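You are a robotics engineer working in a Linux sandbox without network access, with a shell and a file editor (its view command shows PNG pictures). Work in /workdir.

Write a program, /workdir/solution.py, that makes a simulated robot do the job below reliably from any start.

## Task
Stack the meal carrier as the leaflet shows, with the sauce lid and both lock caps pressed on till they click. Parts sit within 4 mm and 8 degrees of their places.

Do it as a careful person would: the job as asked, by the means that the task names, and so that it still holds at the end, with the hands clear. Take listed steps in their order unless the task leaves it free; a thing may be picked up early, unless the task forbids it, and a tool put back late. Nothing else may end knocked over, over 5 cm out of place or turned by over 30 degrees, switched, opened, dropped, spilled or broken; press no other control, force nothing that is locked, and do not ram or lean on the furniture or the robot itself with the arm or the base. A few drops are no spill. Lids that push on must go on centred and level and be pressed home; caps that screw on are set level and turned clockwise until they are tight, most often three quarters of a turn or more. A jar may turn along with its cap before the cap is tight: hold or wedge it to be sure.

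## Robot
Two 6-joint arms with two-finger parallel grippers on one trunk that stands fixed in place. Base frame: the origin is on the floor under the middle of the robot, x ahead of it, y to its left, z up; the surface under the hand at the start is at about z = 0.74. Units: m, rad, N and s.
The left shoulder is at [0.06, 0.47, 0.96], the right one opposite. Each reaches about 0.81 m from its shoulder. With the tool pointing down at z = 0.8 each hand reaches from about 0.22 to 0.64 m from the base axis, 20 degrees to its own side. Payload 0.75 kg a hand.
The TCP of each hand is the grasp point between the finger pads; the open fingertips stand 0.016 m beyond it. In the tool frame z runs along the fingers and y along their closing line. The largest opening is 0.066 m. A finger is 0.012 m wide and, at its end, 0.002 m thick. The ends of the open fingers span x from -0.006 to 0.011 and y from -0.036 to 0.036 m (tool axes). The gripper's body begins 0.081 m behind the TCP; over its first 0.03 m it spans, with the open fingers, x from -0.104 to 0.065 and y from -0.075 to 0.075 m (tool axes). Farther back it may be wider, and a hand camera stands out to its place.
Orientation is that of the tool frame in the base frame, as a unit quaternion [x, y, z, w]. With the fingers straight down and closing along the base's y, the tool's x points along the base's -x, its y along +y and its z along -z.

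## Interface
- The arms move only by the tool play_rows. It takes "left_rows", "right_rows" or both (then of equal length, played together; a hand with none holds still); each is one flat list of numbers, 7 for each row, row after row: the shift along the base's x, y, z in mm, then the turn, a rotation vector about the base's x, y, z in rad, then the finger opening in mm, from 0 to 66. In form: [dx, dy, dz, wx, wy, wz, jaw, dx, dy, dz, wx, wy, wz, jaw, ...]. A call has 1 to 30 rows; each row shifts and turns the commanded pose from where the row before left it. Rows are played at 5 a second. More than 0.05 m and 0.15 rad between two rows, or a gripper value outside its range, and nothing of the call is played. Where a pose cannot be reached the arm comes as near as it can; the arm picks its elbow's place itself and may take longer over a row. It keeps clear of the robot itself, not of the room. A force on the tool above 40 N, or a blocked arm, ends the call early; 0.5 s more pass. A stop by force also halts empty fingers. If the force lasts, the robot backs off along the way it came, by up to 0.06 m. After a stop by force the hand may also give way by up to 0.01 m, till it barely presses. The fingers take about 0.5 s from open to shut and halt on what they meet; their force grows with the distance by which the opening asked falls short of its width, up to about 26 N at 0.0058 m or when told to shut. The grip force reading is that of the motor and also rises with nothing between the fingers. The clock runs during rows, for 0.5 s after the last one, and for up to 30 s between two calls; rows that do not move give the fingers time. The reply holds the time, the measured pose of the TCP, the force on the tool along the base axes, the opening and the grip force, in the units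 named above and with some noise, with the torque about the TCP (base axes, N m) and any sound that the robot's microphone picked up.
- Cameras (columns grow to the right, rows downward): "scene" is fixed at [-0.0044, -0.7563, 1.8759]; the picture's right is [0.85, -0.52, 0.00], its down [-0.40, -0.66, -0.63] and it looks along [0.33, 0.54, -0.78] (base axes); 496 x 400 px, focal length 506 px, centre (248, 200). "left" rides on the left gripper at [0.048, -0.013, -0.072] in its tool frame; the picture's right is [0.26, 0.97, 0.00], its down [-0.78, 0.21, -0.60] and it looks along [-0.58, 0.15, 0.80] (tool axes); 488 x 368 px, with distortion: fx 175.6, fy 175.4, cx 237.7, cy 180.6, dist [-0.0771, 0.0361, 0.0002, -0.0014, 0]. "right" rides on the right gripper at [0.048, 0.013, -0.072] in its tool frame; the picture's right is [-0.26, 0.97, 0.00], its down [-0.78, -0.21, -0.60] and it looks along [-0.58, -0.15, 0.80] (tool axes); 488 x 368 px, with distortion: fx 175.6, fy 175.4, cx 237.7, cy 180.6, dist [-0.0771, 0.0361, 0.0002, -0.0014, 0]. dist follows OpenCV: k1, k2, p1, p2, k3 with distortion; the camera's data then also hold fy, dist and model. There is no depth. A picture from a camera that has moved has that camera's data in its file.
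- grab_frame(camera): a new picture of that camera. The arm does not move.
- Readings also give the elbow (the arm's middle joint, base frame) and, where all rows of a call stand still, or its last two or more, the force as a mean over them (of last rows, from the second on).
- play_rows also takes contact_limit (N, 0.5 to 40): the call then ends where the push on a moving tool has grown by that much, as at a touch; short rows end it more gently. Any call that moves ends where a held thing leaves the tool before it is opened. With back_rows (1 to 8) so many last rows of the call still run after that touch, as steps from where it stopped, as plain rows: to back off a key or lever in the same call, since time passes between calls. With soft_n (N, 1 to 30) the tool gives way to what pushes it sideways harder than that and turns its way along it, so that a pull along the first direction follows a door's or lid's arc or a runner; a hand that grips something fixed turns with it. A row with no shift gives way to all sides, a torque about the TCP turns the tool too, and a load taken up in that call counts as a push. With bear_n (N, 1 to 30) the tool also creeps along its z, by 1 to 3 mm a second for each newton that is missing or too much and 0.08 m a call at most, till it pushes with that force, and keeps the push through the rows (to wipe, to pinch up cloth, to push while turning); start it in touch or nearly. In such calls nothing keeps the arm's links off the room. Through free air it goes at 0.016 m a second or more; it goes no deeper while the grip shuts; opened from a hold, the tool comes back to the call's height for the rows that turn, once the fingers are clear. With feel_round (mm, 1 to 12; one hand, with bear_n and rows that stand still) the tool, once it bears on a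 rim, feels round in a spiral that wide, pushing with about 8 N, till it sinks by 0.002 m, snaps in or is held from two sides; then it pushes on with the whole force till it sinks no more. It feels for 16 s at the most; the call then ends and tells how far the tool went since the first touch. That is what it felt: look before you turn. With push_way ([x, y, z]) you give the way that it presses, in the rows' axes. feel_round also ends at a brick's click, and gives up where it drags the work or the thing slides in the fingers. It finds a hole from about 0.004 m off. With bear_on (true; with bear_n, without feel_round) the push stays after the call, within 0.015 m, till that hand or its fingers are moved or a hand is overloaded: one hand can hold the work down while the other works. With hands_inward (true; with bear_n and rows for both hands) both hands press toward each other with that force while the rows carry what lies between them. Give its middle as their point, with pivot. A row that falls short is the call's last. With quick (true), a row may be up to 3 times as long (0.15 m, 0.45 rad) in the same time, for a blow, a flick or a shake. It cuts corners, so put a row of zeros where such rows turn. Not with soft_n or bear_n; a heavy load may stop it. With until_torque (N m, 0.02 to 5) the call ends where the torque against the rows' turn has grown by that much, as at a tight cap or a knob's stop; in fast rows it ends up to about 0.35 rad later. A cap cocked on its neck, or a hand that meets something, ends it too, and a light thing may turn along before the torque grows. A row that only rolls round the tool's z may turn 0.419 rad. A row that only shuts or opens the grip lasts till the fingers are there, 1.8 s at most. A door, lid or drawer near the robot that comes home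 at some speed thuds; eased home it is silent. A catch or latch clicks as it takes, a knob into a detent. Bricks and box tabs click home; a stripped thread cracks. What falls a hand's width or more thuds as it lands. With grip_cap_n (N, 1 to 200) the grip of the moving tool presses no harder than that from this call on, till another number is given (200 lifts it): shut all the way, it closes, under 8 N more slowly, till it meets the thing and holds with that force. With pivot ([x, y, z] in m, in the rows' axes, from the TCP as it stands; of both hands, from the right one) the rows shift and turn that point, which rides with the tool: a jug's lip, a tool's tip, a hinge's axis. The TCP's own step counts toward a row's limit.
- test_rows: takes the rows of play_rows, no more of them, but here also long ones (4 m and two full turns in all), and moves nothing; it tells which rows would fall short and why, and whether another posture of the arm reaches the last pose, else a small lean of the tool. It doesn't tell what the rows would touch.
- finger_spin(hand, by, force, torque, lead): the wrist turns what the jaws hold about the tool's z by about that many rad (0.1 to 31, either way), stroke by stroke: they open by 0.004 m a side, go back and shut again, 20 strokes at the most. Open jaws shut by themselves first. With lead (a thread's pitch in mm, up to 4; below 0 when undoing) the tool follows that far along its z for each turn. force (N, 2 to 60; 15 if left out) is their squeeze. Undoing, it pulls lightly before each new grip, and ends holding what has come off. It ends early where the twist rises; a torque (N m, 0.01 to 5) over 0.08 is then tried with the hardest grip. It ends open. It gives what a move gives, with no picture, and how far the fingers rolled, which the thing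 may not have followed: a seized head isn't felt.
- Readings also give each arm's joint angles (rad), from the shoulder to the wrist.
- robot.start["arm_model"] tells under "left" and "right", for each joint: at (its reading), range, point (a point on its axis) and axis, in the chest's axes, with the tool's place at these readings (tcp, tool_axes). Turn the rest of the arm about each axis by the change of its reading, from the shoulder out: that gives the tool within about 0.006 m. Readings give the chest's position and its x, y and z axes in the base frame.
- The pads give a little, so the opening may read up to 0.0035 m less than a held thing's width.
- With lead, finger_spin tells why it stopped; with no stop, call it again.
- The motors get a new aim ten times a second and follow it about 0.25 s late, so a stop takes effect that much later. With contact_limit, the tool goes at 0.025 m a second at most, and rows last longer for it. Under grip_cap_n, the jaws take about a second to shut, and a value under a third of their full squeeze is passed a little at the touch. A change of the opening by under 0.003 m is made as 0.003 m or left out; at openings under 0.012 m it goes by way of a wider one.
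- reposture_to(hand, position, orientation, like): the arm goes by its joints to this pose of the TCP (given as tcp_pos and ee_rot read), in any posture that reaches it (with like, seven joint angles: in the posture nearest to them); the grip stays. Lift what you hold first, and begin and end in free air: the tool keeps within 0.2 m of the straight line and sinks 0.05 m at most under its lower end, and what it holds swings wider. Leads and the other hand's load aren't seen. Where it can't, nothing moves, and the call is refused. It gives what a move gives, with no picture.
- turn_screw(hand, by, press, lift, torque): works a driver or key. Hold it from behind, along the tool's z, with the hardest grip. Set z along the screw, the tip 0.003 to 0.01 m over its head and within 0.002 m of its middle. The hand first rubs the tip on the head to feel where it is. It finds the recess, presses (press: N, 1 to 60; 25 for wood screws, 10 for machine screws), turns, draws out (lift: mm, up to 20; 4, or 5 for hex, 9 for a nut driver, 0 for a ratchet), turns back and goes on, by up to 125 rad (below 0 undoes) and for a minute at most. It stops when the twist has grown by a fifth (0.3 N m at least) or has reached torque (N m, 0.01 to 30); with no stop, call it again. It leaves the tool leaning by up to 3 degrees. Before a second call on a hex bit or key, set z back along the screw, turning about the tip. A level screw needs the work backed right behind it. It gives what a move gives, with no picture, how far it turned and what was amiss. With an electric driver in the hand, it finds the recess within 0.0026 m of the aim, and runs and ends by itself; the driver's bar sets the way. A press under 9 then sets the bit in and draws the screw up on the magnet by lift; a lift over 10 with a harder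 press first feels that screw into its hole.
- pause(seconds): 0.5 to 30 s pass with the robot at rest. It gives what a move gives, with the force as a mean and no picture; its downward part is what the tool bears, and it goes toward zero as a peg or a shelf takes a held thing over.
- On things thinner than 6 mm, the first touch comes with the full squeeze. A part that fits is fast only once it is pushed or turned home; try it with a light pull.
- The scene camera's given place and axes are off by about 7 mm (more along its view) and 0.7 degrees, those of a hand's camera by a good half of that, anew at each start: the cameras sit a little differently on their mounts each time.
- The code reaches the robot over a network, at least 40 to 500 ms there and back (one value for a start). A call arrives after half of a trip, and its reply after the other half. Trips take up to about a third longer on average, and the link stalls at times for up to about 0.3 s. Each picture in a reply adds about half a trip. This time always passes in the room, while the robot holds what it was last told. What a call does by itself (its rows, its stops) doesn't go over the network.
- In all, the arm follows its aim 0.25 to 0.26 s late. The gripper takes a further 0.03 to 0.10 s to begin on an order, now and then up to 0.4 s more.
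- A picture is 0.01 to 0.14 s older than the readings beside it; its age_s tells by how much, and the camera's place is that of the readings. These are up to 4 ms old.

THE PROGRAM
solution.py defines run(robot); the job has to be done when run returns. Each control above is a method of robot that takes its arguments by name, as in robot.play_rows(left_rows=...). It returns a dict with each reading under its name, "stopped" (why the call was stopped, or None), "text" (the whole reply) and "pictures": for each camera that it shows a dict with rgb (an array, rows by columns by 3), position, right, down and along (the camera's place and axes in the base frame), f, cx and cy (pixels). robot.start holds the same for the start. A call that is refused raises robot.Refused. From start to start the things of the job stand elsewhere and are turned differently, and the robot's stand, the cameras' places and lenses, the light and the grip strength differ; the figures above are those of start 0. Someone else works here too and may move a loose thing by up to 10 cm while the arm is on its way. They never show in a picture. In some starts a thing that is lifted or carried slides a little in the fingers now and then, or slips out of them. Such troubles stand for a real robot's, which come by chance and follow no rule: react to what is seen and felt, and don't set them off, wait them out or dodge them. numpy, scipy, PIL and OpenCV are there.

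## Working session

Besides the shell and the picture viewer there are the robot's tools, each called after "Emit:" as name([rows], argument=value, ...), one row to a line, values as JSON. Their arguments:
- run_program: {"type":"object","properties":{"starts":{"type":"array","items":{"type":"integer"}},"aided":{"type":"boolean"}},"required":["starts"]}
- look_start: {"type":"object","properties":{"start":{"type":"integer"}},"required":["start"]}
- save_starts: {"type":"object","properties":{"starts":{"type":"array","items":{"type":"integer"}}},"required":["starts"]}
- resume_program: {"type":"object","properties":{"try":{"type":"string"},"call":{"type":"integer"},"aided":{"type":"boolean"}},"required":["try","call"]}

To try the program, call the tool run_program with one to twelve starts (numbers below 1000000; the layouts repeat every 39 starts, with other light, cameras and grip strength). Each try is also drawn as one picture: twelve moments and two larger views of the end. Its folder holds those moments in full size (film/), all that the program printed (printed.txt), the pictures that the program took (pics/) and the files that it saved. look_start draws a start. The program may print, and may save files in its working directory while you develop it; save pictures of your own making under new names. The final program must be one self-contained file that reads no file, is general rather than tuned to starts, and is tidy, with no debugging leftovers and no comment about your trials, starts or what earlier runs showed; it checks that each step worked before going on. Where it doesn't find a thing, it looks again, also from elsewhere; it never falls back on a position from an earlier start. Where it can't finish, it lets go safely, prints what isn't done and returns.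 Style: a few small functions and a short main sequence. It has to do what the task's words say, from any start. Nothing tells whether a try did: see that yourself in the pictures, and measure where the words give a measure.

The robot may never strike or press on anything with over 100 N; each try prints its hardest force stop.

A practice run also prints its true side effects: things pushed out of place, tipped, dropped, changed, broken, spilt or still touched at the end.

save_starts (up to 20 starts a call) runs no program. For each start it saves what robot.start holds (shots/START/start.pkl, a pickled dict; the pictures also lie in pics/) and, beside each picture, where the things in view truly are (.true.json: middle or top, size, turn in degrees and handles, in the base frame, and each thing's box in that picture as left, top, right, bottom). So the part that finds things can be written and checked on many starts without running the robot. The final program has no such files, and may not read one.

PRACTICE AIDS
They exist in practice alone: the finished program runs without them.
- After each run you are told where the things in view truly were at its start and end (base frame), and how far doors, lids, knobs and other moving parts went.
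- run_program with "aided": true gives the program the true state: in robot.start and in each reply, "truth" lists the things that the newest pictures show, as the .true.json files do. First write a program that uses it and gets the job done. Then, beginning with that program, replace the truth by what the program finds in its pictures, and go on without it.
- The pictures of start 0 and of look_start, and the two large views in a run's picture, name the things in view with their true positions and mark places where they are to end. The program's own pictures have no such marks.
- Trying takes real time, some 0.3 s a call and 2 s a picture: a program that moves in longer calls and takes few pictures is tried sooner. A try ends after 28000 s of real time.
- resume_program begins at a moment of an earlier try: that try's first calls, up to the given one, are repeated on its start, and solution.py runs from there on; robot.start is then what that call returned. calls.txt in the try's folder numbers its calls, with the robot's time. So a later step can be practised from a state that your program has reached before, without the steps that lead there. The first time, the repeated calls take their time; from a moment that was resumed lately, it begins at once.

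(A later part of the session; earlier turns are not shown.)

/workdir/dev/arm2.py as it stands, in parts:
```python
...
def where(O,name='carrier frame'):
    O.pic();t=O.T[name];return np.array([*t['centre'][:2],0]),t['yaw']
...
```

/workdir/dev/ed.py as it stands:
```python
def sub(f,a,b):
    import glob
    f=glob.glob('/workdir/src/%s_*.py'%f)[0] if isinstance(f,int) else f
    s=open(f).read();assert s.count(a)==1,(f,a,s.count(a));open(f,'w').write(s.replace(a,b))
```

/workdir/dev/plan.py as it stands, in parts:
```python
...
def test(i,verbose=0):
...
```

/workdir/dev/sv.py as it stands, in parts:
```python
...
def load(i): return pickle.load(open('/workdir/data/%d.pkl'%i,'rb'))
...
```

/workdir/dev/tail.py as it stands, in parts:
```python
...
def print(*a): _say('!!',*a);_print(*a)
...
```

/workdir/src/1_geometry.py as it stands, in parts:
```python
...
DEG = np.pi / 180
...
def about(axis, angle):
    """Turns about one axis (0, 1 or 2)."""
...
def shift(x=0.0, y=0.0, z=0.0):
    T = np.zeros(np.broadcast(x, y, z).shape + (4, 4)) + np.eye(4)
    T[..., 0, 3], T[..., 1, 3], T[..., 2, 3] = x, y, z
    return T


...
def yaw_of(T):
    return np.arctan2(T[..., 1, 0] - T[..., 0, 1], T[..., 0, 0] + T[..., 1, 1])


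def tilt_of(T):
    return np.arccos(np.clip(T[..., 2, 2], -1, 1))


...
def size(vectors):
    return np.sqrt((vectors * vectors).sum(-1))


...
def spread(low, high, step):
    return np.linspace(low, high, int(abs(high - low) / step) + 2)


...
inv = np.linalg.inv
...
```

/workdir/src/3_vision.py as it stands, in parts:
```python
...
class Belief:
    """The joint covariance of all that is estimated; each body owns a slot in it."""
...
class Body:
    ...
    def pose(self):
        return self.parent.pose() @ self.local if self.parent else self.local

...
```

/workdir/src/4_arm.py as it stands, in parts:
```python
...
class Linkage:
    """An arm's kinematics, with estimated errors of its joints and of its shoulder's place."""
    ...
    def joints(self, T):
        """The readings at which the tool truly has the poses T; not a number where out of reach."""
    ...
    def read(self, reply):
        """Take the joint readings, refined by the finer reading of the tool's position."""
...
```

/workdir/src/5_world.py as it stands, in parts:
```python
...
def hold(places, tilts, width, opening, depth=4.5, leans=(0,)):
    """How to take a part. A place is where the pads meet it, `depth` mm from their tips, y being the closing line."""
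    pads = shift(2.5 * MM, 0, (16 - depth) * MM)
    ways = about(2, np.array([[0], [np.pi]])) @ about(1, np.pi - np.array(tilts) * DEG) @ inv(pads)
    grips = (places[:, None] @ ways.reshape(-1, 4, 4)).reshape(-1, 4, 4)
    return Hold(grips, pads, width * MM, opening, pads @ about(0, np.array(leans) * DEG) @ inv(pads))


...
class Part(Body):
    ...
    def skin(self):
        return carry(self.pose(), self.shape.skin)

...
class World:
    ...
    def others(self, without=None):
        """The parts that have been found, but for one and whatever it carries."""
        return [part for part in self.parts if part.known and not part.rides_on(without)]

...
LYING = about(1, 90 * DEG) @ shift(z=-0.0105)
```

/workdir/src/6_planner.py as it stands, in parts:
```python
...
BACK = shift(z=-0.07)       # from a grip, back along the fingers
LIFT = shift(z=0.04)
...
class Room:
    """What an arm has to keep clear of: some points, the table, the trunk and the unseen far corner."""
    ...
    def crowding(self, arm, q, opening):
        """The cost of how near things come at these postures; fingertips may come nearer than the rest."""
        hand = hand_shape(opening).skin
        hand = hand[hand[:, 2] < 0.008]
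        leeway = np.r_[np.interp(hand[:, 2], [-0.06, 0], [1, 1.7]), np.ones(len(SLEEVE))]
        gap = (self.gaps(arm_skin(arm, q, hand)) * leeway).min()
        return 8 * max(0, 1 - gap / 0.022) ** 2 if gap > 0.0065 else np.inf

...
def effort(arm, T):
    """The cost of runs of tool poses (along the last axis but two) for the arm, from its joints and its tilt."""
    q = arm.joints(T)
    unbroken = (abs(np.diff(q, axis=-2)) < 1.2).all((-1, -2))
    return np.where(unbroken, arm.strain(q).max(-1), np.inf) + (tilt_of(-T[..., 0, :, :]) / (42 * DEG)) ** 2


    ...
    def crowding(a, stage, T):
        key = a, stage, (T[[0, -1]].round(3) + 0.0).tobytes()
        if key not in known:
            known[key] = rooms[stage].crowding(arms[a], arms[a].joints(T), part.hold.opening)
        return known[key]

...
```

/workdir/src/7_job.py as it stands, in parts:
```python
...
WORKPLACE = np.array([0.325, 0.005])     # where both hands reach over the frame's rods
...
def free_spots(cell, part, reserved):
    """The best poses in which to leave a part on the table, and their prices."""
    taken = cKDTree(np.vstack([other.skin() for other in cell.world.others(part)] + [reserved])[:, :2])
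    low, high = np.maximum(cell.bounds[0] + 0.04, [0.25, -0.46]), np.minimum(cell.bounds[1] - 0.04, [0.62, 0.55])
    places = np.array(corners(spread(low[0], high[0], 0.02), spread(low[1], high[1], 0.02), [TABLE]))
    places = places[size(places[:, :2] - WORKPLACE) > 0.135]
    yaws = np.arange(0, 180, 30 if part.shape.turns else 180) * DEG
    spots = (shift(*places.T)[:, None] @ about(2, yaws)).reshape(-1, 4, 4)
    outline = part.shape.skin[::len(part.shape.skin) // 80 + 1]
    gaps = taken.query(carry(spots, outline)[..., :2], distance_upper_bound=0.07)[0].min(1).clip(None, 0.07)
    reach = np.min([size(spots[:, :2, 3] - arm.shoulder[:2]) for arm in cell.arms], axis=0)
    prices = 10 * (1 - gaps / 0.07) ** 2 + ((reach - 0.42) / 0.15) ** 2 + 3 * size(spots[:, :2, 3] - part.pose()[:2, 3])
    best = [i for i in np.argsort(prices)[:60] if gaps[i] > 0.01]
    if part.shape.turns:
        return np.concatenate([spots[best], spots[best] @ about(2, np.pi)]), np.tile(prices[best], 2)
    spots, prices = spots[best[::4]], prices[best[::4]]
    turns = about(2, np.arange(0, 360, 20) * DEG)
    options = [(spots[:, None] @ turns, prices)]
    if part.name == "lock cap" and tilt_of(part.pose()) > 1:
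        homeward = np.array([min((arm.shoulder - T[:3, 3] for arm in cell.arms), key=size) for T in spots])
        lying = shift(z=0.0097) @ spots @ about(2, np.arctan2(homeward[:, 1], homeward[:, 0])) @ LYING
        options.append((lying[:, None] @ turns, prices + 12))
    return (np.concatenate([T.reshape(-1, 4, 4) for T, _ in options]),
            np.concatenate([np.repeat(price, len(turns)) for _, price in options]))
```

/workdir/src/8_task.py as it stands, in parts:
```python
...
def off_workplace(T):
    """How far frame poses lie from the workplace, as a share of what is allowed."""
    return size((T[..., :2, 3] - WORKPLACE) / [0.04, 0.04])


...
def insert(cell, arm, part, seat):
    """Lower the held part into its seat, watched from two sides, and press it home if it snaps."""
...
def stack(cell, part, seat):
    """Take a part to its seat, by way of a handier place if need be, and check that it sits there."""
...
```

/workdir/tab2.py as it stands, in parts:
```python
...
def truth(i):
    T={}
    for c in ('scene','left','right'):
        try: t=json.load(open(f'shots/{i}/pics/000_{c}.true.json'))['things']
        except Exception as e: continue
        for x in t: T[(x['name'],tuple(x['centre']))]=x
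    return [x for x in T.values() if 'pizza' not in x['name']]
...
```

```bash
cd /workdir; kill -- -$(cat /tmp/bash_jobs.1000/a1ad7b8de0ac/pid); diff old/src_v1/6_planner.py src/6_planner.py; diff old/src_v1/4_arm.py src/4_arm.py; cat dev/lib.py; python - <<'E'
import json
T=json.load(open('data/truth.json'))
for i in (9,22,24,25,6):
    print(i,[(t['name'],[round(x,3) for x in t['centre']]) for t in T[str(i)]])
E
```

```text
119c119,120
<     taking = np.array([effort(arm, takes) + size(turn_of(leans)) / (2 * DEG) for arm in arms])
---
>     cocked = abs((part.pose() @ grips)[:, None, 2, 1]) / (4 * DEG)
>     taking = np.array([effort(arm, takes) + size(turn_of(leans)) / (2 * DEG) + cocked for arm in arms])
43c43
<         bend = np.arccos(np.where(abs(cos) < 1, cos, np.nan))
---
>         bend = np.arccos(np.where(cos < 1.03, cos.clip(-1, 0.99), np.nan))
45c45
<         lean = np.arctan2(size(w[..., :2]), w[..., 2]) - np.arctan2(FOREARM * np.sin(bend), UPPER + FOREARM * cos)
---
>         lean = np.arctan2(size(w[..., :2]), w[..., 2]) - np.arctan2(FOREARM * np.sin(bend), UPPER + FOREARM * np.cos(bend))
113c113,117
<             reply = self.robot.play_rows(**{self.side + "_rows": chunk.ravel().tolist()}, **options)
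---
>             try:
>                 reply = self.robot.play_rows(**{self.side + "_rows": chunk.ravel().tolist()}, **options)
>             except self.robot.Refused:
>                 self.aim = self.q - self.sag
>                 raise Trouble("the robot refused the move") from None
118c122,124
<                 if "left the tool" in str(reply["stopped"]):
---
>                 if self.held and "left the tool" in str(reply["stopped"]):
>                     self.held.reset(self.held.pose(), doubt(5, 5, 10, 10))
>                     self.held = None
import sys,glob,pickle,time,os
os.environ.setdefault('OMP_NUM_THREADS','1');os.environ.setdefault('OPENBLAS_NUM_THREADS','1')
import numpy as np,cv2
cv2.setNumThreads(1)
np.set_printoptions(precision=4,suppress=True,linewidth=200)
for _f in sorted(glob.glob('/workdir/src/[0-9]_*.py')): exec(compile(open(_f).read(),_f,'exec'))
def tile(ims,cols,dst):
    h=max(i.shape[0] for i in ims);w=max(i.shape[1] for i in ims);o=np.zeros((h*((len(ims)+cols-1)//cols),w*cols,3),'uint8')
    for n,i in enumerate(ims): o[h*(n//cols):h*(n//cols)+i.shape[0],w*(n%cols):w*(n%cols)+i.shape[1]]=i
    cv2.imwrite(dst,o)
def canvas(v,k=1,mask=True):
    im=(v.rgb[...,::-1]*255).astype('uint8')
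    im=cv2.resize(im,None,fx=k,fy=k,interpolation=cv2.INTER_CUBIC)
    if mask:
        m=cv2.resize(v.free,None,fx=k,fy=k,interpolation=0).astype('uint8');c,_=cv2.findContours(m,cv2.RETR_LIST,cv2.CHAIN_APPROX_NONE);cv2.drawContours(im,c,-1,(255,0,255),1)
    return im
def dots(im,px,k=1,col=(0,255,0)):
    for p in (px+.5)*k-.5:
        x,y=int(round(p[0])),int(round(p[1]))
        if 0<=x<im.shape[1]-1 and 0<=y<im.shape[0]-1: im[y:y+1+(k>2),x:x+1+(k>2)]=col
    return im
def true_pose(t):
    c=t['centre'];return shift(c[0],c[1],t['foot_top_z'][0])@about(2,t['yaw']*DEG)
9 [('carrier frame', [0.506, 0.063, 0.839]), ('blue carrier pot', [0.314, 0.249, 0.767]), ('yellow carrier pot', [0.515, 0.254, 0.767]), ('red carrier pot', [0.477, 0.438, 0.767]), ('carrier lid', [0.356, -0.136, 0.748]), ('carrier lid', [0.49, -0.135, 0.748]), ('carrier lid', [0.316, -0.305, 0.748]), ('pot divider', [0.535, -0.31, 0.766]), ('sauce tub', [0.667, -0.329, 0.754]), ('carrier handle', [0.311, 0.035, 0.762]), ('sauce lid', [0.617, -0.15, 0.745]), ('lock cap', [0.33, -0.422, 0.75]), ('lock cap', [0.469, -0.223, 0.75]), ('drying board', [0.485, -0.31, 0.751]), ('meal carrier leaflet', [0.774, 0.032, 0.873])]
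22 [('carrier frame', [0.486, 0.032, 0.839]), ('blue carrier pot', [0.35, 0.232, 0.767]), ('yellow carrier pot', [0.537, 0.26, 0.767]), ('red carrier pot', [0.324, 0.436, 0.767]), ('carrier lid', [0.296, -0.124, 0.748]), ('carrier lid', [0.508, -0.139, 0.748]), ('carrier lid', [0.292, -0.294, 0.748]), ('pot divider', [0.535, -0.31, 0.766]), ('sauce tub', [0.631, -0.224, 0.754]), ('carrier handle', [0.339, 0.035, 0.762]), ('sauce lid', [0.417, -0.256, 0.754]), ('lock cap', [0.415, -0.088, 0.75]), ('lock cap', [0.411, -0.378, 0.759]), ('drying board', [0.485, -0.31, 0.751]), ('meal carrier leaflet', [0.727, 0.047, 0.873])]
24 [('carrier frame', [0.581, 0.096, 0.839]), ('blue carrier pot', [0.354, 0.287, 0.767]), ('yellow carrier pot', [0.551, 0.306, 0.767]), ('red carrier pot', [0.504, 0.511, 0.767]), ('carrier lid', [0.401, -0.099, 0.748]), ('carrier lid', [0.563, -0.064, 0.748]), ('carrier lid', [0.342, -0.274, 0.748]), ('pot divider', [0.585, -0.26, 0.766]), ('sauce tub', [0.707, -0.164, 0.754]), ('carrier handle', [0.413, 0.077, 0.762]), ('sauce lid', [0.555, -0.43, 0.745]), ('lock cap', [0.467, -0.273, 0.759]), ('lock cap', [0.375, -0.38, 0.75]), ('meal carrier leaflet', [0.807, 0.171, 0.873]), ('drying board', [0.535, -0.26, 0.751])]
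25 [('carrier frame', [0.355, 0.026, 0.839]), ('blue carrier pot', [0.333, 0.222, 0.767]), ('yellow carrier pot', [0.477, 0.234, 0.767]), ('red carrier pot', [0.441, 0.446, 0.767]), ('carrier lid', [0.318, -0.148, 0.748]), ('carrier lid', [0.49, -0.135, 0.748]), ('carrier lid', [0.306, -0.33, 0.748]), ('pot divider', [0.527, -0.295, 0.766]), ('sauce tub', [0.591, -0.016, 0.754]), ('carrier handle', [0.507, 0.032, 0.762]), ('sauce lid', [0.71, -0.198, 0.745]), ('lock cap', [0.612, -0.329, 0.75]), ('lock cap', [0.477, -0.346, 0.759]), ('drying board', [0.477, -0.295, 0.751]), ('meal carrier leaflet', [0.748, 0.097, 0.873])]
6 [('carrier frame', [0.497, -0.049, 0.839]), ('blue carrier pot', [0.45, 0.163, 0.767]), ('yellow carrier pot', [0.604, 0.178, 0.767]), ('red carrier pot', [0.458, 0.362, 0.767]), ('carrier lid', [0.355, -0.218, 0.748]), ('carrier lid', [0.638, -0.036, 0.748]), ('carrier lid', [0.334, -0.373, 0.748]), ('pot divider', [0.664, -0.353, 0.766]), ('sauce tub', [0.548, -0.484, 0.754]), ('carrier handle', [0.331, 0.046, 0.762]), ('sauce lid', [0.586, -0.187, 0.745]), ('lock cap', [0.481, -0.312, 0.75]), ('lock cap', [0.461, -0.371, 0.75]), ('drying board', [0.614, -0.35, 0.751]), ('meal carrier leaflet', [0.824, -0.004, 0.873])]
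```

```bash
cd /workdir; diff old/src_v1/8_task.py src/8_task.py; diff old/src_v1/7_job.py src/7_job.py | tail -70
```

```text
6d5
< WORKPLACE = np.array([0.325, 0.005])     # where both hands reach over the rods
50c49
<         return attempt(cell, parts[0], cell.put_aside, np.vstack([ground, rim(0.13, 0, 0.01) + [*WORKPLACE, 0]]))
---
>         return attempt(cell, parts[0], cell.put_aside, np.vstack([ground, WORK_AREA]))
87c86
<     return max(cell.look(arm, part) or 0 for arm in arms)
---
>     return max(cell.look(arm, part, base) or 0 for arm in arms)
95c94
<     swept = arm_skin(arm, postures[np.isfinite(postures[:, 0])], hand).reshape(-1, 3)
---
>     swept = arm_skin(arm, postures[np.isfinite(postures).all(1)], hand).reshape(-1, 3)
116c115,116
<     inspect(cell, part, seat.base, arm)
---
>     if inspect(cell, part, seat.base, arm) < SEEN:
>         raise Trouble("it is not held as it should be")
139a140
>     arm.line(tool(hover(seat)))
148,153c149,157
<     plan = choose(cell.arms, cell.world, part, courses)
<     if not plan:
<         cell.put_aside(part, rim(0.14, 0, 0.01) + [*WORKPLACE, 0])
<         plan = choose(cell.arms, cell.world, part, courses)
<     if not plan:
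<         raise Trouble("no grip suits its place")
---
>     if tilt_of(part.pose()) > 5 * DEG:
>         cell.find(part)
>     for moves_left in range(3, -1, -1):
>         plan = tilt_of(part.pose()) < 5 * DEG and choose(cell.arms, cell.world, part, courses)
>         if plan:
>             break
>         if not moves_left:
>             raise Trouble("no grip suits its place")
>         cell.put_aside(part)
155c159
<     plan.arm.line(LIFT @ plan.arm.pose(), 0.01)
---
>     cell.lift(plan.arm)
174,176c178,180
<                     arm.held = None
<                     part.reset(part.pose(), part.doubt(1, 1, 1, 1))
<                     cell.withdraw(arm, 66)
---
>                     cell.set_down(arm)
>                 elif arm.jaw == 0:
>                     cell.withdraw(arm, part.hold.opening)
186c190
<     leaning = (-45, -35, -25, -15, 0, 15, 25, 35, 45)
---
>     leaning = (0, *(sign * tilt for tilt in (15, 25, 33, 40, 46) for sign in (-1, 1)))
198c202
<     divider = world.add("divider", divider_shape(), 5, hold(shift(np.array([-0.015, 0, 0.015]), 0, 0.0255), leaning[1:-1],
---
>     divider = world.add("divider", divider_shape(), 5, hold(shift(np.array([-0.015, 0, 0.015]), 0, 0.0255), leaning[:7],
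203c207
<     caps = [world.add("lock cap", cap_shape(), 15, hold(all_round(13.5), leaning + (-55, 55), 19, 44)) for _ in range(2)]
---
>     caps = [world.add("lock cap", cap_shape(), 15, hold(all_round(13.5), leaning + (-55, 55, -70, 70, -90, 90, -110, 110, -130, 130), 19, 44)) for _ in range(2)]
218a223,224
>     outlines = np.vstack([part.skin() for part in cell.world.others() if part.name != "leaflet"])[:, :2]
>     cell.bounds = outlines.min(0), outlines.max(0)
136a149,153
>     def lift(self, arm):
>         arm.line(LIFT @ arm.pose(), 0.01)
>         if (self.look(arm, arm.held) or 0) < SEEN:
>             raise Trouble("it is not held as it should be")
> 
147,148c164,182
<     def put_aside(self, part, reserved):
<         """Take a part to a free place on the table where it is easy to pick up, clear of the reserved points."""
---
>     def set_down(self, arm, reserved=WORK_AREA):
>         """Leave the held part at a free place on the table, clear of the reserved points."""
>         part, room = arm.held, self.room(arm)
>         spots, prices = free_spots(self, part, reserved)
>         tools = spots @ inv(part.local)
>         tools = np.stack([LIFT @ tools, tools, tools @ BACK], axis=1)
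>         best = cheapest(prices + effort(arm, tools), lambda i: room.crowding(arm, arm.joints(tools[i]), part.hold.opening))
>         if best is None:
>             raise Trouble("there is no place to set it down")
>         self.move(arm, arm.joints(tools[best][0]))
>         self.look(arm, part)
>         arm.line(spots[best] @ inv(part.local), 0.01, contact_limit=20)
>         arm.press(spots[best] @ inv(part.local), 1)
>         self.release(arm, spots[best], part.doubt(0.1, 4, 4, 0.2))
>         if (self.look(arm, part) or 0) < SEEN:
>             self.find(part)
> 
>     def put_aside(self, part, reserved=WORK_AREA):
>         """Take a part to a free place on the table where it is easy to pick up."""
153d186
<         arm, spot = plan.arm, spots[plan.course]
155,160c188,189
<         arm.line(LIFT @ arm.pose())
<         self.move(arm, arm.joints(LIFT @ spot @ inv(part.local)))
<         arm.line(spot @ inv(part.local), 0.01, contact_limit=20)
<         arm.press(spot @ inv(part.local), 1)
<         self.release(arm, spot, part.doubt(0.1, 4, 4, 0.2))
<         self.look(arm, part)
---
>         self.lift(plan.arm)
>         self.set_down(plan.arm, reserved)
163c192
< def free_spots(cell, part, reserved, count=60):
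---
> def free_spots(cell, part, reserved):
166c195,197
<     places = np.array(corners(spread(0.27, 0.62, 0.02), spread(-0.46, 0.5, 0.02), [TABLE]))
---
>     low, high = np.maximum(cell.bounds[0] + 0.04, [0.25, -0.46]), np.minimum(cell.bounds[1] - 0.04, [0.62, 0.55])
>     places = np.array(corners(spread(low[0], high[0], 0.02), spread(low[1], high[1], 0.02), [TABLE]))
>     places = places[size(places[:, :2] - WORKPLACE) > 0.135]
173,177c204,215
<     best = [i for i in np.argsort(prices)[:count] if gaps[i] > 0.012]
<     if not part.shape.turns:
<         yaws = np.arange(0, 360, 30) * DEG
<         return (spots[best[::5], None] @ about(2, yaws)).reshape(-1, 4, 4), np.repeat(prices[best[::5]], len(yaws))
<     return np.concatenate([spots[best], spots[best] @ about(2, np.pi)]), np.tile(prices[best], 2)
---
>     best = [i for i in np.argsort(prices)[:60] if gaps[i] > 0.01]
>     if part.shape.turns:
>         return np.concatenate([spots[best], spots[best] @ about(2, np.pi)]), np.tile(prices[best], 2)
>     spots, prices = spots[best[::4]], prices[best[::4]]
>     turns = about(2, np.arange(0, 360, 20) * DEG)
>     options = [(spots[:, None] @ turns, prices)]
>     if part.name == "lock cap" and tilt_of(part.pose()) > 1:
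>         homeward = np.array([min((arm.shoulder - T[:3, 3] for arm in cell.arms), key=size) for T in spots])
>         lying = shift(z=0.0097) @ spots @ about(2, np.arctan2(homeward[:, 1], homeward[:, 0])) @ LYING
>         options.append((lying[:, None] @ turns, prices + 12))
>     return (np.concatenate([T.reshape(-1, 4, 4) for T, _ in options]),
>             np.concatenate([np.repeat(price, len(turns)) for _, price in options]))
```

```bash
cd /workdir; cat > dev/p2.py <<'E'
from plan import *
import lib
ch=lib.choose
def choose2(arms,world,part,courses,prices=0):
    r=ch(arms,world,part,courses,prices)
    if r is None:
        grips,leans=part.hold.grips,part.hold.leans
        takes=part.pose()@grips[:,None]@leans
        takes=np.stack([takes,takes@BACK@shift(z=.035),takes@BACK,LIFT@takes],axis=2)
        puts=courses[:,None]@grips[:,None]
        puts=np.concatenate([puts,puts[:,:,-1:]@np.array([BACK@shift(z=.035),BACK])],axis=2)
        rooms=[Room([o.skin() for o in world.others(w)]) for w in (None,part)]
        import builtins;P=builtins.print
        P(part.name,part.pose()[:3,3],len(courses))
        for a in arms:
            e=effort(a,takes).min(-1);p=effort(a,puts)
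            ok=np.isfinite(e);P(a.side,'takes',ok.sum(),'puts',np.isfinite(p).sum(),'both',np.isfinite(p+e).sum())
            for g in np.where(ok)[0]:
                P('   tilt %.0f'%(tilt_of(-takes[g,0,0])/DEG),'yaw %.0f'%(yaw_of(part.pose()@grips[g]@about(1,np.pi))/DEG),'e %.1f'%e[g],'crowd',rooms[0].crowding(a,a.joints(takes[g,0,:3]),part.hold.opening),'puts',np.isfinite(p[:,g]).sum())
        for o in world.others(): P(o.name,o.pose()[:3,3])
        raise SystemExit
    return r
lib.choose=choose2
test(int(sys.argv[1]),1)
E
PYTHONPATH=dev python dev/p2.py 9 | tail -50
```

```text
Traceback (most recent call last):
  File "/workdir/dev/p2.py", line 1, in <module>
    from plan import *
  File "/workdir/dev/plan.py", line 2, in <module>
    from lib import *
  File "/workdir/dev/lib.py", line 3, in <module>
    import numpy as np,cv2
ModuleNotFoundError: No module named 'cv2'
```

```bash
cd /workdir; python dev/p2.py 9 | tail -50
```

```text
   tilt 25 yaw 10 e 1.1 crowd 0.06368772916705676 puts 14
   tilt 33 yaw 10 e 2.0 crowd 0.06399196677925972 puts 13
   tilt 15 yaw 25 e 1.3 crowd 0.06459225682951625 puts 15
   tilt 25 yaw 25 e 1.1 crowd 0.058252000651852764 puts 14
   tilt 33 yaw 25 e 1.8 crowd 0.04986113877957416 puts 13
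   tilt 25 yaw -155 e 2.3 crowd 0.07987928381430409 puts 13
   tilt 33 yaw -155 e 2.2 crowd 0.08999434126012944 puts 12
   tilt 15 yaw 40 e 1.5 crowd 0.0771262439337931 puts 15
   tilt 25 yaw 40 e 1.1 crowd 0.06379873098095919 puts 14
   tilt 33 yaw 40 e 1.4 crowd 0.06410277109072464 puts 13
   tilt 40 yaw 40 e 1.9 crowd 0.06530585511357206 puts 11
   tilt 46 yaw 40 e 2.3 crowd 0.15175875327681648 puts 11
   tilt 15 yaw -140 e 1.7 crowd 0.08064218643751891 puts 13
   tilt 25 yaw -140 e 1.2 crowd 0.08502315940563686 puts 13
   tilt 33 yaw -140 e 1.4 crowd 0.08085375179808243 puts 12
   tilt 40 yaw -140 e 1.9 crowd 0.07858690660742385 puts 11
   tilt 46 yaw -140 e 2.3 crowd 3.89463613204781 puts 11
   tilt 15 yaw 55 e 2.0 crowd 0.07751596187730317 puts 15
   tilt 25 yaw 55 e 1.3 crowd 0.06346915606706804 puts 14
   tilt 33 yaw 55 e 1.4 crowd 0.0637918429554532 puts 13
   tilt 40 yaw 55 e 1.7 crowd 0.06499014907932864 puts 11
   tilt 46 yaw 55 e 2.0 crowd 0.061502382787224946 puts 11
   tilt 15 yaw -125 e 1.8 crowd 0.08104318934127781 puts 13
   tilt 25 yaw -125 e 1.3 crowd 0.08539948649323707 puts 13
   tilt 33 yaw -125 e 1.4 crowd 0.08120748082417352 puts 12
   tilt 40 yaw -125 e 1.7 crowd 0.0782395769901727 puts 11
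   tilt 46 yaw -125 e 2.0 crowd 3.8947196133692357 puts 11
   tilt 25 yaw 70 e 2.1 crowd 0.058451995250235256 puts 14
   tilt 33 yaw 70 e 2.0 crowd 0.05006736921373576 puts 13
   tilt 40 yaw 70 e 2.2 crowd 0.0608059013144443 puts 11
   tilt 46 yaw 70 e 2.6 crowd 0.06644058153889357 puts 11
   tilt 25 yaw -110 e 2.0 crowd 0.08010714792998469 puts 13
   tilt 33 yaw -110 e 2.0 crowd 0.06620046308408153 puts 12
   tilt 40 yaw -110 e 2.2 crowd 0.05731356799215746 puts 11
   tilt 46 yaw -110 e 2.6 crowd 3.8948709808770845 puts 11
leaflet [0.774 0.032 0.74 ]
blue pot [0.3235 0.0034 0.745 ]
yellow pot [0.3235 0.0034 0.802 ]
red pot [0.477 0.438 0.74 ]
lid [0.3235 0.0034 0.786 ]
lid [ 0.49  -0.135  0.74 ]
lid [ 0.316 -0.305  0.74 ]
frame [0.3235 0.0034 0.74  ]
board [ 0.485 -0.31   0.74 ]
divider [0.3235 0.0034 0.748 ]
handle [0.3156 0.4554 0.74  ]
sauce tub [ 0.667 -0.329  0.74 ]
sauce lid [ 0.617 -0.15   0.74 ]
lock cap [ 0.33  -0.422  0.74 ]
lock cap [ 0.469 -0.223  0.74 ]
```

```bash
cd /workdir; cat dev/ed.py; python - <<'E'
import sys; sys.path.insert(0,'/workdir/dev'); from ed import sub
sub(7,'''        spots, prices = free_spots(self, part, reserved)
        tools =''','''        spots, prices = free_spots(self, part, reserved, arm)
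        tools =''')
sub(7,'''        spots, prices = free_spots(self, part, reserved)
        plan =''','''        spots, prices = map(np.concatenate, zip(*(free_spots(self, part, reserved, arm) for arm in self.arms)))
        plan =''')
sub(7,'''def free_spots(cell, part, reserved):
    """The best poses in which to leave a part on the table, and their prices."""''','''def free_spots(cell, part, reserved, arm):
    """The best poses in which an arm can leave a part on the table, and their prices."""''')
sub(7,'''    places = places[size(places[:, :2] - WORKPLACE) > 0.135]
''','''    places = places[(size(places[:, :2] - WORKPLACE) > 0.135) & (size((places - arm.shoulder)[:, :2]) < 0.6)]
''')
sub(7,'''    reach = np.min([size(spots[:, :2, 3] - arm.shoulder[:2]) for arm in cell.arms], axis=0)
''','''    reach = size(spots[:, :2, 3] - arm.shoulder[:2])
''')
sub(7,'''np.argsort(prices)[:60] if''','''np.argsort(prices)[:40] if''')
sub(7,'''        homeward = np.array([min((arm.shoulder - T[:3, 3] for arm in cell.arms), key=size) for T in spots])
''','''        homeward = arm.shoulder - spots[:, :3, 3]
''')
E
(python dev/plan.py "[9,6,1,3,13]" > v/plan_a.txt 2>&1 &) ; python dev/plan.py "[25,31,27,10,36]" > v/plan_b.txt 2>&1; sleep 20; cat v/plan_a.txt v/plan_b.txt
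```

```text
def sub(f,a,b):
    import glob
    f=glob.glob('/workdir/src/%s_*.py'%f)[0] if isinstance(f,int) else f
    s=open(f).read();assert s.count(a)==1,(f,a,s.count(a));open(f,'w').write(s.replace(a,b))
9 ( han:l15 ) fra:l45 pot:l25 div:r15 lid:r25 pot:l0 ( st:r15 ) st:r0 ( sl:r25 ) sl:r0 lid:r25 pot:l0 lid:r15 han:l15 cap:r25 cap:r15 sim 642 pics 153 cpu 39
6 ( han:l0 ) fra:r45 pot:l12 div:r17~7 lid:r0 pot:l0 st:r0 ( sl:r15 ) sl:r0 ( !!lid: it cannot be reached ( !!lid: it cannot be reached ( !!lid: it cannot be reached ( !!lid: it cannot be reached !!Not done: it cannot be reached sim 359 pics 81 cpu 32
1 ( han:l0 ) ( sl:r0 ) fra:l60 pot:l25 div:r15 lid:r25 pot:l0 st:r0 sl:r0 lid:r25 pot:l0 lid:r15 han:l15 ( !!lock cap: it cannot be reached ( !!lock cap: it cannot be reached ( !!lock cap: it cannot be reached ( !!lock cap: it cannot be reached !!Not done: it cannot be reached sim 536 pics 125 cpu 51
3 ( lid:l15 ) ( lid:r25 ) ( han:l0 ) fra:l60 pot:l25 div:r15 lid:l0 pot:l0 st:r0 ( sl:r33 ) ( sl:l33 ) sl:l0 lid:r25 pot:l0 lid:r15 han:l15 cap:r0 cap:r25 sim 694 pics 165 cpu 55
13 ( han:r0 ) fra:r60 pot:l25 div:r17~7 lid:r25 pot:l12 st:r0 ( sl:r33 ) sl:r0 lid:r25 pot:l0 lid:r15 han:r15 cap:r15 cap:r15 sim 618 pics 147 cpu 40
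25 pot:l25 div:r15 lid:r25 pot:l0 ( st:r40 ) ( st:r15 ) ( st:r15 ) !!sauce tub: no grip suits its place ( st:r15 ) ( st:r15 ) ( st:r15 ) !!sauce tub: no grip suits its place ( st:r15 ) ( st:r15 ) ( st:r15 ) !!sauce tub: no grip suits its place ( st:r15 ) ( st:r15 ) ( st:r15 ) !!sauce tub: no grip suits its place !!Not done: no grip suits its place sim 446 pics 116 cpu 77
31 ( han:l0 ) ( st:l15 ) fra:r45 pot:l12 div:r15 lid:r25 pot:l0 st:l0 ( sl:r15 ) sl:r0 lid:r25 pot:l0 lid:r15 han:l15 ( !!lock cap: it cannot be reached ( !!lock cap: it cannot be reached ( !!lock cap: it cannot be reached ( !!lock cap: it cannot be reached !!Not done: it cannot be reached sim 558 pics 131 cpu 59
27 ( han:l0 ) fra:r45 pot:l12 div:r26~21 lid:r0 pot:l12 st:r0 sl:r0 ( !!lid: it cannot be reached ( !!lid: it cannot be reached ( !!lid: it cannot be reached ( !!lid: it cannot be reached !!Not done: it cannot be reached sim 323 pics 75 cpu 27
10 ( lid:l25 ) ( han:l15 ) fra:l45 pot:l25 div:r15 lid:l0 pot:l0 ( st:r46 ) st:r0 ( sl:r33 ) sl:r0 lid:r25 pot:l0 lid:r15 han:l15 cap:r15 cap:r25 sim 690 pics 159 cpu 52
36 ( han:l0 ) fra:l60 pot:l25 div:r15 lid:r25 pot:l0 ( st:r25 ) st:r0 sl:r0 lid:r25 pot:l0 lid:r15 han:l15 cap:r33 cap:r15 sim 624 pics 147 cpu 37
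```

```bash
cd /workdir; python - <<'E'
s=open('dev/p2.py').read()
s=s.replace("    if r is None:\n","    if r is None and part.name==sys.argv[2]:\n").replace("for g in np.where(ok)[0]:","for g in np.where(ok)[0][::max(1,ok.sum()//14)]:")
s=s.replace("        raise SystemExit\n","        N.append(1)\n        if len(N)>=int(sys.argv[3]): raise SystemExit\n").replace("ch=lib.choose","ch=lib.choose;N=[]")
s=s.replace("        for o in world.others(): P(o.name,o.pose()[:3,3])","        P([(o.name,o.pose()[:2,3].round(3).tolist()) for o in world.others()])")
open('dev/p2.py','w').write(s)
E
(python dev/p2.py 6 lid 1 > v/a.txt; python dev/p2.py 25 "sauce tub" 2 >> v/a.txt ) & python dev/p2.py 31 "lock cap" 1 > v/b.txt;python dev/p2.py 27 "lid" 1 >> v/b.txt; wait; cat v/a.txt v/b.txt
```

```text
lid [ 0.638 -0.036  0.74 ] 24
left takes 0 puts 3600 both 0
right takes 0 puts 3576 both 0
[('leaflet', [0.824, -0.004]), ('blue pot', [0.327, 0.002]), ('yellow pot', [0.327, 0.002]), ('red pot', [0.458, 0.362]), ('lid', [0.327, 0.002]), ('lid', [0.638, -0.036]), ('lid', [0.334, -0.373]), ('frame', [0.327, 0.002]), ('board', [0.614, -0.35]), ('divider', [0.327, 0.002]), ('handle', [0.315, 0.239]), ('sauce tub', [0.327, 0.002]), ('sauce lid', [0.327, 0.002]), ('lock cap', [0.481, -0.312]), ('lock cap', [0.461, -0.371])]
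sauce tub [ 0.591 -0.016  0.74 ] 24
left takes 2 puts 3648 both 23
   tilt 46 yaw -34 e 4.3 crowd inf puts 12
   tilt 46 yaw 146 e 4.8 crowd inf puts 11
right takes 11 puts 2352 both 104
   tilt 40 yaw 41 e 3.0 crowd inf puts 10
   tilt 40 yaw -124 e 3.1 crowd 3.0321301924274007 puts 10
   tilt 46 yaw -124 e 3.6 crowd inf puts 9
   tilt 40 yaw 56 e 3.0 crowd 0.20123602723018624 puts 10
   tilt 46 yaw 56 e 3.5 crowd 3.06366857104436 puts 9
   tilt 46 yaw 11 e 3.6 crowd inf puts 9
   tilt 46 yaw -169 e 3.5 crowd inf puts 9
   tilt 40 yaw 26 e 3.0 crowd inf puts 10
   tilt 46 yaw 26 e 3.5 crowd inf puts 9
   tilt 40 yaw -154 e 3.2 crowd inf puts 10
   tilt 46 yaw -154 e 3.6 crowd inf puts 9
[('leaflet', [0.748, 0.097]), ('blue pot', [0.355, 0.026]), ('yellow pot', [0.355, 0.026]), ('red pot', [0.441, 0.446]), ('lid', [0.355, 0.026]), ('lid', [0.49, -0.135]), ('lid', [0.306, -0.33]), ('frame', [0.355, 0.026]), ('board', [0.477, -0.295]), ('divider', [0.355, 0.026]), ('handle', [0.507, 0.032]), ('sauce tub', [0.591, -0.016]), ('sauce lid', [0.71, -0.198]), ('lock cap', [0.612, -0.329]), ('lock cap', [0.477, -0.346])]
sauce tub [ 0.3265 -0.2095  0.74  ] 24
left takes 0 puts 3648 both 0
right takes 222 puts 2352 both 1953
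   tilt 0 yaw 120 e 0.2 crowd 0.0844373765380081 puts 0
   tilt 25 yaw -60 e 0.6 crowd 0.05823409227462902 puts 11
   tilt 40 yaw 135 e 1.2 crowd 0.06528448562477775 puts 10
   tilt 15 yaw 150 e 0.4 crowd 0.08078379766332568 puts 8
   tilt 33 yaw -30 e 0.7 crowd 0.08108394408134655 puts 10
   tilt 46 yaw 165 e 1.4 crowd inf puts 9
   tilt 15 yaw 180 e 0.6 crowd 0.07719630905929416 puts 10
   tilt 33 yaw -0 e 1.4 crowd 0.27407534689936536 puts 11
   tilt 46 yaw -165 e 4.2 crowd 0.6602115357203632 puts 9
   tilt 15 yaw 30 e 1.7 crowd 0.0645167998960701 puts 10
   tilt 0 yaw 60 e 0.2 crowd 0.08483019853799356 puts 0
   tilt 40 yaw -105 e 3.0 crowd inf puts 10
   tilt 15 yaw -90 e 0.6 crowd 0.07730426878367039 puts 10
   tilt 33 yaw 90 e 1.3 crowd 0.06400397832862294 puts 11
   tilt 46 yaw -75 e 2.0 crowd 1.4324541675541744 puts 9
[('leaflet', [0.748, 0.097]), ('blue pot', [0.355, 0.026]), ('yellow pot', [0.355, 0.026]), ('red pot', [0.441, 0.446]), ('lid', [0.355, 0.026]), ('lid', [0.49, -0.135]), ('lid', [0.306, -0.33]), ('frame', [0.355, 0.026]), ('board', [0.477, -0.295]), ('divider', [0.355, 0.026]), ('handle', [0.507, 0.032]), ('sauce tub', [0.327, -0.209]), ('sauce lid', [0.71, -0.198]), ('lock cap', [0.612, -0.329]), ('lock cap', [0.477, -0.346])]
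lock cap [ 0.638 -0.037  0.74 ] 24
left takes 0 puts 3504 both 0
right takes 0 puts 4080 both 0
[('leaflet', [0.783, -0.1]), ('blue pot', [0.33, 0.01]), ('yellow pot', [0.33, 0.01]), ('red pot', [0.33, 0.01]), ('lid', [0.33, 0.01]), ('lid', [0.33, 0.01]), ('lid', [0.33, 0.01]), ('frame', [0.33, 0.01]), ('board', [0.573, -0.398]), ('divider', [0.33, 0.01]), ('handle', [0.33, 0.01]), ('sauce tub', [0.33, 0.01]), ('sauce lid', [0.33, 0.01]), ('lock cap', [0.638, -0.037]), ('lock cap', [0.553, -0.328])]
lid [ 0.625 -0.034  0.74 ] 24
left takes 0 puts 3624 both 0
right takes 0 puts 3648 both 0
[('leaflet', [0.83, 0.006]), ('blue pot', [0.326, 0.0]), ('yellow pot', [0.326, 0.0]), ('red pot', [0.396, 0.372]), ('lid', [0.326, 0.0]), ('lid', [0.625, -0.034]), ('lid', [0.412, -0.344]), ('frame', [0.326, 0.0]), ('board', [0.654, -0.31]), ('divider', [0.326, 0.0]), ('handle', [0.523, 0.414]), ('sauce tub', [0.326, 0.0]), ('sauce lid', [0.326, 0.0]), ('lock cap', [0.613, -0.463]), ('lock cap', [0.605, -0.142])]
```

```bash
cd /workdir; python - <<'E'
import sys; sys.path.insert(0,'dev')
from lib import *
s=pickle.load(open('shots/0/start.pkl','rb'))
for j in s['arm_model']['right']['joints'] if 'joints' in s['arm_model']['right'] else [s['arm_model']['right']]: print(j)
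a=Linkage(Belief(),'right')
for tilt in (33,36,40,43,46,50,55):
  for d in (0.723,):
    T=shift(.06+d,-.47,.751)@about(1,np.pi-tilt*DEG)@shift(0,0,-.0115)
    print(tilt,a.joints(np.array([T,T@BACK,LIFT@T]))[:,[1,2,4]].round(2).tolist())
E
grep -n "HIGHEST =" -B1 old/src_v1/4_arm.py; ls v | head -80
```

```text
{'at': [1.04859, 0.19722, 0.0, 1.26414, 0.0007, 1.69663, 1.04458], 'range': [[-3.05433, 3.05433], [-1.81514, 1.22173], [0.0, 0.0], [0.03491, 3.10669], [-3.05433, 3.05433], [-1.8326, 2.19911], [-3.05433, 3.05433]], 'point': [[0.06, -0.47, -0.0481], [0.06, -0.47, 0.0], [0.06, -0.47, 0.0], [0.1185, -0.3684, 0.2825], [0.2176, -0.1961, 0.3043], [0.2672, -0.11, 0.3153], [0.2663, -0.1114, 0.2105]], 'axis': [[0.0, 0.0, 1.0], [-0.8667, 0.4989, 0.0], [0.0, 0.0, 0.0], [-0.8667, 0.4989, 0.0], [0.4959, 0.8615, 0.1092], [-0.8667, 0.4988, 0.0007], [-0.0088, -0.0138, -0.9999]], 'slides': [False, False, False, False, False, False, False], 'tcp': [0.2655, -0.1127, 0.1156], 'tool_axes': [[-1.0, -0.0032, 0.008], [-0.0033, 0.9999, -0.0138], [-0.008, -0.0138, -0.9999]]}
33 [[1.36, 0.34, 0.87], [0.99, 0.88, 0.69], [1.29, 0.34, 0.94]]
36 [[1.3, 0.48, 0.74], [0.94, 1.0, 0.57], [1.22, 0.5, 0.79]]
40 [[1.22, 0.67, 0.55], [0.9, 1.12, 0.42], [1.14, 0.69, 0.61]]
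43 [[1.19, 0.77, 0.44], [0.88, 1.2, 0.31], [1.1, 0.79, 0.49]]
46 [[1.16, 0.84, 0.33], [0.87, 1.27, 0.2], [1.08, 0.87, 0.39]]
50 [[1.14, 0.93, 0.2], [0.86, 1.35, 0.06], [1.05, 0.96, 0.25]]
55 [[1.13, 1.01, 0.04], [0.86, 1.43, 0.11], [1.04, 1.05, 0.09]]
84-LOWEST = np.array([-2.2, -1.2, CRANK + 0.2, -2.6, 0.26, -2.87])
85:HIGHEST = np.array([2.2, 1.15, 2.7, 2.6, 2.08, 2.87])
a.png
a.txt
b.png
b.txt
c.png
dbg.png
dims0.pkl
dims1.pkl
fing.pkl
o0
o1
o39.txt
plan_a.txt
plan_b.txt
sv_a.txt
sv_b.txt
```

```bash
cd /workdir; for s in 0 7 11 23; do grep -n "frame" runs/020_start$s/log.txt | grep -E "search|look" | head -9 | cut -c1-150 | tail -4; done; python - <<'E'
import sys; sys.path.insert(0,'/workdir/dev'); from ed import sub
sub(4,'-2.6, 0.26, -2.87]','-2.6, 0.19, -2.87]')
sub(4,'[2.2, 1.15, 2.7','[2.2, 1.205, 2.7')
sub(8,'(15, 25, 33, 40, 46)','(15, 25, 33, 39, 43, 47)')
sub(7,'np.array([0.325, 0.005])','np.array([0.318, 0.0])')
sub(8,'''    return size((T[..., :2, 3] - WORKPLACE) / [0.04, 0.04])''','''    return size(T[..., :2, 3] - WORKPLACE) / 0.03''')
sub(8,'''spread(0.22, 0.44, 0.015), spread(-0.12, 0.12, 0.015)''','''spread(0.22, 0.44, 0.011), spread(-0.12, 0.12, 0.011)''')
sub(8,'''(off_workplace(T[:, -1]) < 0.6)''','''(off_workplace(T[:, -1]) < 0.55)''')
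sub(7,'''        options.append((lying[:, None] @ turns, prices + 12))
''','''        options.append((lying[:, None] @ turns, prices + 12))
        leaning = shift(z=0.003) @ lying @ inv(LYING) @ shift(z=-0.0097) @ about(1, 18 * DEG)
        options.append((leaning[:, None] @ turns, prices + 2))
''')
E
(python dev/plan.py "[6,1,17]" > v/plan_a.txt 2>&1 &) ; python dev/plan.py "[25,31,27,35]" > v/plan_b.txt 2>&1; sleep 20; cat v/plan_a.txt v/plan_b.txt
```

```text
37:  83  189.4   search frame 0.53 [329 8 740]
40:  85  194.5   look l q0.37 w157 moved [-0.3 0.7 0.1] blue pot err[-2.6 -3.4 0.5] y0.1 t0/0 true[328 234] foot740 | unseen frame err[-3.4 -4.6 -0.4]
41:  87  198.9   look l q0.54 w96 moved [0.0 -0.3 0.1] blue pot err[-2.5 -3.7 0.6] y0.0 t0/0 true[328 234] foot740 | unseen frame err[-3.4 -4.6 -0.4] 
44:  93  210.5   look l q0.37 w127 moved [0.5 1.9 0.7] blue pot err[-2.9 -6.2 1.9] y-0.5 t2/1 true[333 18] foot938 | unseen frame err[-3.4 -4.6 -0.4] 
44:  79  181.6   search frame 0.62 [551 -56 740]
46:  82  191.2   look r unseen moved [0.0 0.0 0.0] frame err[2.4 -0.5 -0.5] y-0.2 t0/0 true[547 -54] foot740
49:  86  198.7   search frame 0.55 [550 -55 740]
51:  88  205.9   look r unseen moved [0.0 0.0 0.0] frame err[3.6 -1.2 -0.5] y-0.2 t0/0 true[547 -54] foot740
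45:  95  211.1   look l q0.47 w128 moved [-0.5 0.1 0.2] blue pot err[-3.7 -1.2 0.7] y-0.1 t0/0 true[357 287] foot740 | unseen frame err[-2.8 -4.6 -0.4
48: 100  222.3   look l q0.40 w142 moved [0.4 2.6 2.2] blue pot err[-4.6 -8.3 4.7] y-0.2 t1/1 true[331 16] foot937 | unseen frame err[-2.8 -4.6 -0.4] 
49: 104  231.2   look l q0.41 w141 moved [-0.0 0.2 0.5] blue pot err[-5.0 -7.6 3.7] y-0.3 t0/1 true[332 12] foot903 | unseen frame err[-2.8 -4.6 -0.4]
50: 105  231.2   look r q0.35 w262 moved [0.5 1.9 -1.3] blue pot err[-3.4 -5.7 2.4] y-0.4 t1/1 true[331 12] foot903 | q0.50 frame err[-2.4 -4.6 -0.4] 
54: 111  247.3   look l q0.48 w108 moved [-0.1 -0.1 0.1] blue pot err[-0.9 -0.2 0.4] y0.5 t0/0 true[368 314] foot740 | unseen frame err[-0.2 -1.5 -0.4
57: 118  259.5   look l q0.43 w134 moved [0.1 3.7 3.3] blue pot err[1.0 -3.7 3.3] y0.1 t2/2 true[324 7] foot936 | unseen frame err[-0.2 -1.5 -0.4] y0.
58: 122  268.1   look l q0.45 w142 moved [-0.1 0.3 0.1] blue pot err[0.6 -3.4 2.8] y0.2 t0/0 true[325 1] foot904 | unseen frame err[-0.2 -1.5 -0.4] y0
59: 123  268.1   look r q0.40 w291 moved [-1.0 1.9 -1.6] blue pot err[-0.3 -1.8 1.2] y0.1 t1/0 true[325 1] foot904 | q0.46 frame err[0.3 -2.1 -0.3] y0
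6 ( han:l0 ) fra:r45 pot:l12 div:r17~7 lid:r0 pot:l0 st:r0 sl:r0 lid:r43 pot:l0 lid:r15 han:l15 cap:r15 cap:r15 sim 579 pics 141 cpu 31
1 ( han:l0 ) ( sl:r0 ) fra:l60 pot:l25 div:r15 lid:r25 pot:l0 st:r0 sl:r0 lid:r25 pot:l0 lid:r15 han:l15 ( !!lock cap: it cannot be reached ( !!lock cap: it cannot be reached ( !!lock cap: it cannot be reached ( !!lock cap: it cannot be reached !!Not done: it cannot be reached sim 530 pics 125 cpu 67
17 ( han:l0 ) fra:r60 pot:l25 div:r15 lid:r25 pot:l0 ( st:r33 ) st:r0 ( sl:r25 ) sl:r0 lid:r25 pot:l0 lid:r15 han:l15 cap:r15 ( cap:r0 ) ( cap:r5 ) ( cap:r36 ) !!lock cap: no grip suits its place ( cap:r3 ) cap:r15 sim 741 pics 177 cpu 91
25 fra:l60 pot:l25 div:r15 lid:r25 pot:l12 ( st:r39 ) st:r0 ( sl:r39 ) sl:r0 lid:r25 pot:l0 lid:r15 han:l25 cap:r15 cap:r15 sim 609 pics 147 cpu 45
31 ( han:l0 ) ( st:l0 ) fra:r45 pot:l12 div:r15 lid:r0 pot:l0 st:l0 ( sl:r15 ) sl:r0 lid:r25 pot:l0 lid:r15 han:l15 cap:r43 cap:r15 sim 629 pics 153 cpu 54
27 ( han:l0 ) fra:r45 pot:l12 div:r26~21 lid:r0 pot:l12 st:r0 sl:r0 lid:r39 pot:l0 lid:r15 han:l15 cap:r15 cap:r25 sim 567 pics 141 cpu 38
35 ( han:l0 ) fra:r45 pot:l12 div:r15 lid:r0 pot:l12 st:r0 ( sl:r15 ) sl:r0 lid:r25 pot:l0 lid:r15 han:l15 cap:r15 ( cap:r0 ) ( cap:r0 ) ( cap:r0 ) !!lock cap: no grip suits its place ( cap:r0 ) ( cap:r0 ) ( cap:r0 ) !!lock cap: no grip suits its place ( cap:r0 ) ( cap:r0 ) ( cap:r0 ) !!lock cap: no grip suits its place ( cap:r0 ) ( cap:r0 ) ( cap:r0 ) !!lock cap: no grip suits its place !!Not done: no grip suits its place sim 808 pics 208 cpu 230
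```

```bash
cd /workdir; python - <<'E'
import json
T=json.load(open('data/truth.json'))
for i in range(39):
    for t in T[str(i)]:
        if t['tilt']>2 : print(i,t, [ (u['centre'],u['yaw']) for u in T[str(i)] if 'board' in u['name']])
E
grep -o "lock cap.\{0,200\}" -m3 runs/*start17/printed.txt runs/*start35/printed.txt runs/*start1/printed.txt 2>/dev/null | head; ls runs | wc -l; ls runs | tail -50 | tr '\n' ' '
```

```text
1 {'name': 'lock cap', 'centre': [0.678, -0.341, 0.749], 'size': [0.02, 0.02, 0.021], 'yaw': -88.0, 'tilt': 89, 'foot_top_z': [0.736, 0.763]} [([0.577, -0.327, 0.751], -89.0)]
3 {'name': 'sauce tub', 'centre': [0.475, -0.122, 0.761], 'size': [0.04, 0.04, 0.028], 'yaw': -87.0, 'tilt': 27, 'foot_top_z': [0.739, 0.783]} [([0.488, -0.204, 0.751], -86.0)]
5 {'name': 'sauce tub', 'centre': [0.391, -0.439, 0.759], 'size': [0.04, 0.04, 0.028], 'yaw': -111.0, 'tilt': 18, 'foot_top_z': [0.738, 0.781]} [([0.485, -0.41, 0.751], -90.0)]
11 {'name': 'sauce lid', 'centre': [0.485, -0.339, 0.753], 'size': [0.047, 0.047, 0.01], 'yaw': 104.0, 'tilt': 20, 'foot_top_z': [0.738, 0.767]} [([0.535, -0.26, 0.751], -90.0)]
17 {'name': 'lock cap', 'centre': [0.478, -0.455, 0.749], 'size': [0.02, 0.02, 0.021], 'yaw': 1.0, 'tilt': 89, 'foot_top_z': [0.736, 0.763]} [([0.535, -0.36, 0.751], -90.0)]
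31 {'name': 'sauce lid', 'centre': [0.666, -0.362, 0.751], 'size': [0.047, 0.047, 0.01], 'yaw': 97.0, 'tilt': 14, 'foot_top_z': [0.739, 0.762]} [([0.573, -0.398, 0.751], -90.0)]
35 {'name': 'lock cap', 'centre': [0.527, -0.452, 0.749], 'size': [0.02, 0.02, 0.021], 'yaw': -179.0, 'tilt': 89, 'foot_top_z': [0.736, 0.763]} [([0.535, -0.36, 0.751], -90.0)]
36 {'name': 'sauce tub', 'centre': [0.638, -0.242, 0.759], 'size': [0.04, 0.04, 0.028], 'yaw': 164.0, 'tilt': 17, 'foot_top_z': [0.738, 0.779]} [([0.54, -0.299, 0.751], -92.0)]
60
012_start0 013_start0 014_start0 015_start0 016_start0 017_start0 018_start0 019_start0 019_start1 019_start11 019_start13 019_start17 019_start23 019_start3 019_start31 019_start35 019_start5 019_start7 019_start9 020_start0 020_start11 020_start23 020_start7 021_start41 021_start43 021_start45 021_start47 021_start49 021_start51 021_start53 021_start54 021_start55 021_start57 021_start58 021_start59 022_start60 022_start61 022_start63 022_start64 022_start65 022_start66 022_start67 022_start68 022_start69 022_start71 022_start72 022_start73 023_start75 023_start76 023_start77 
```

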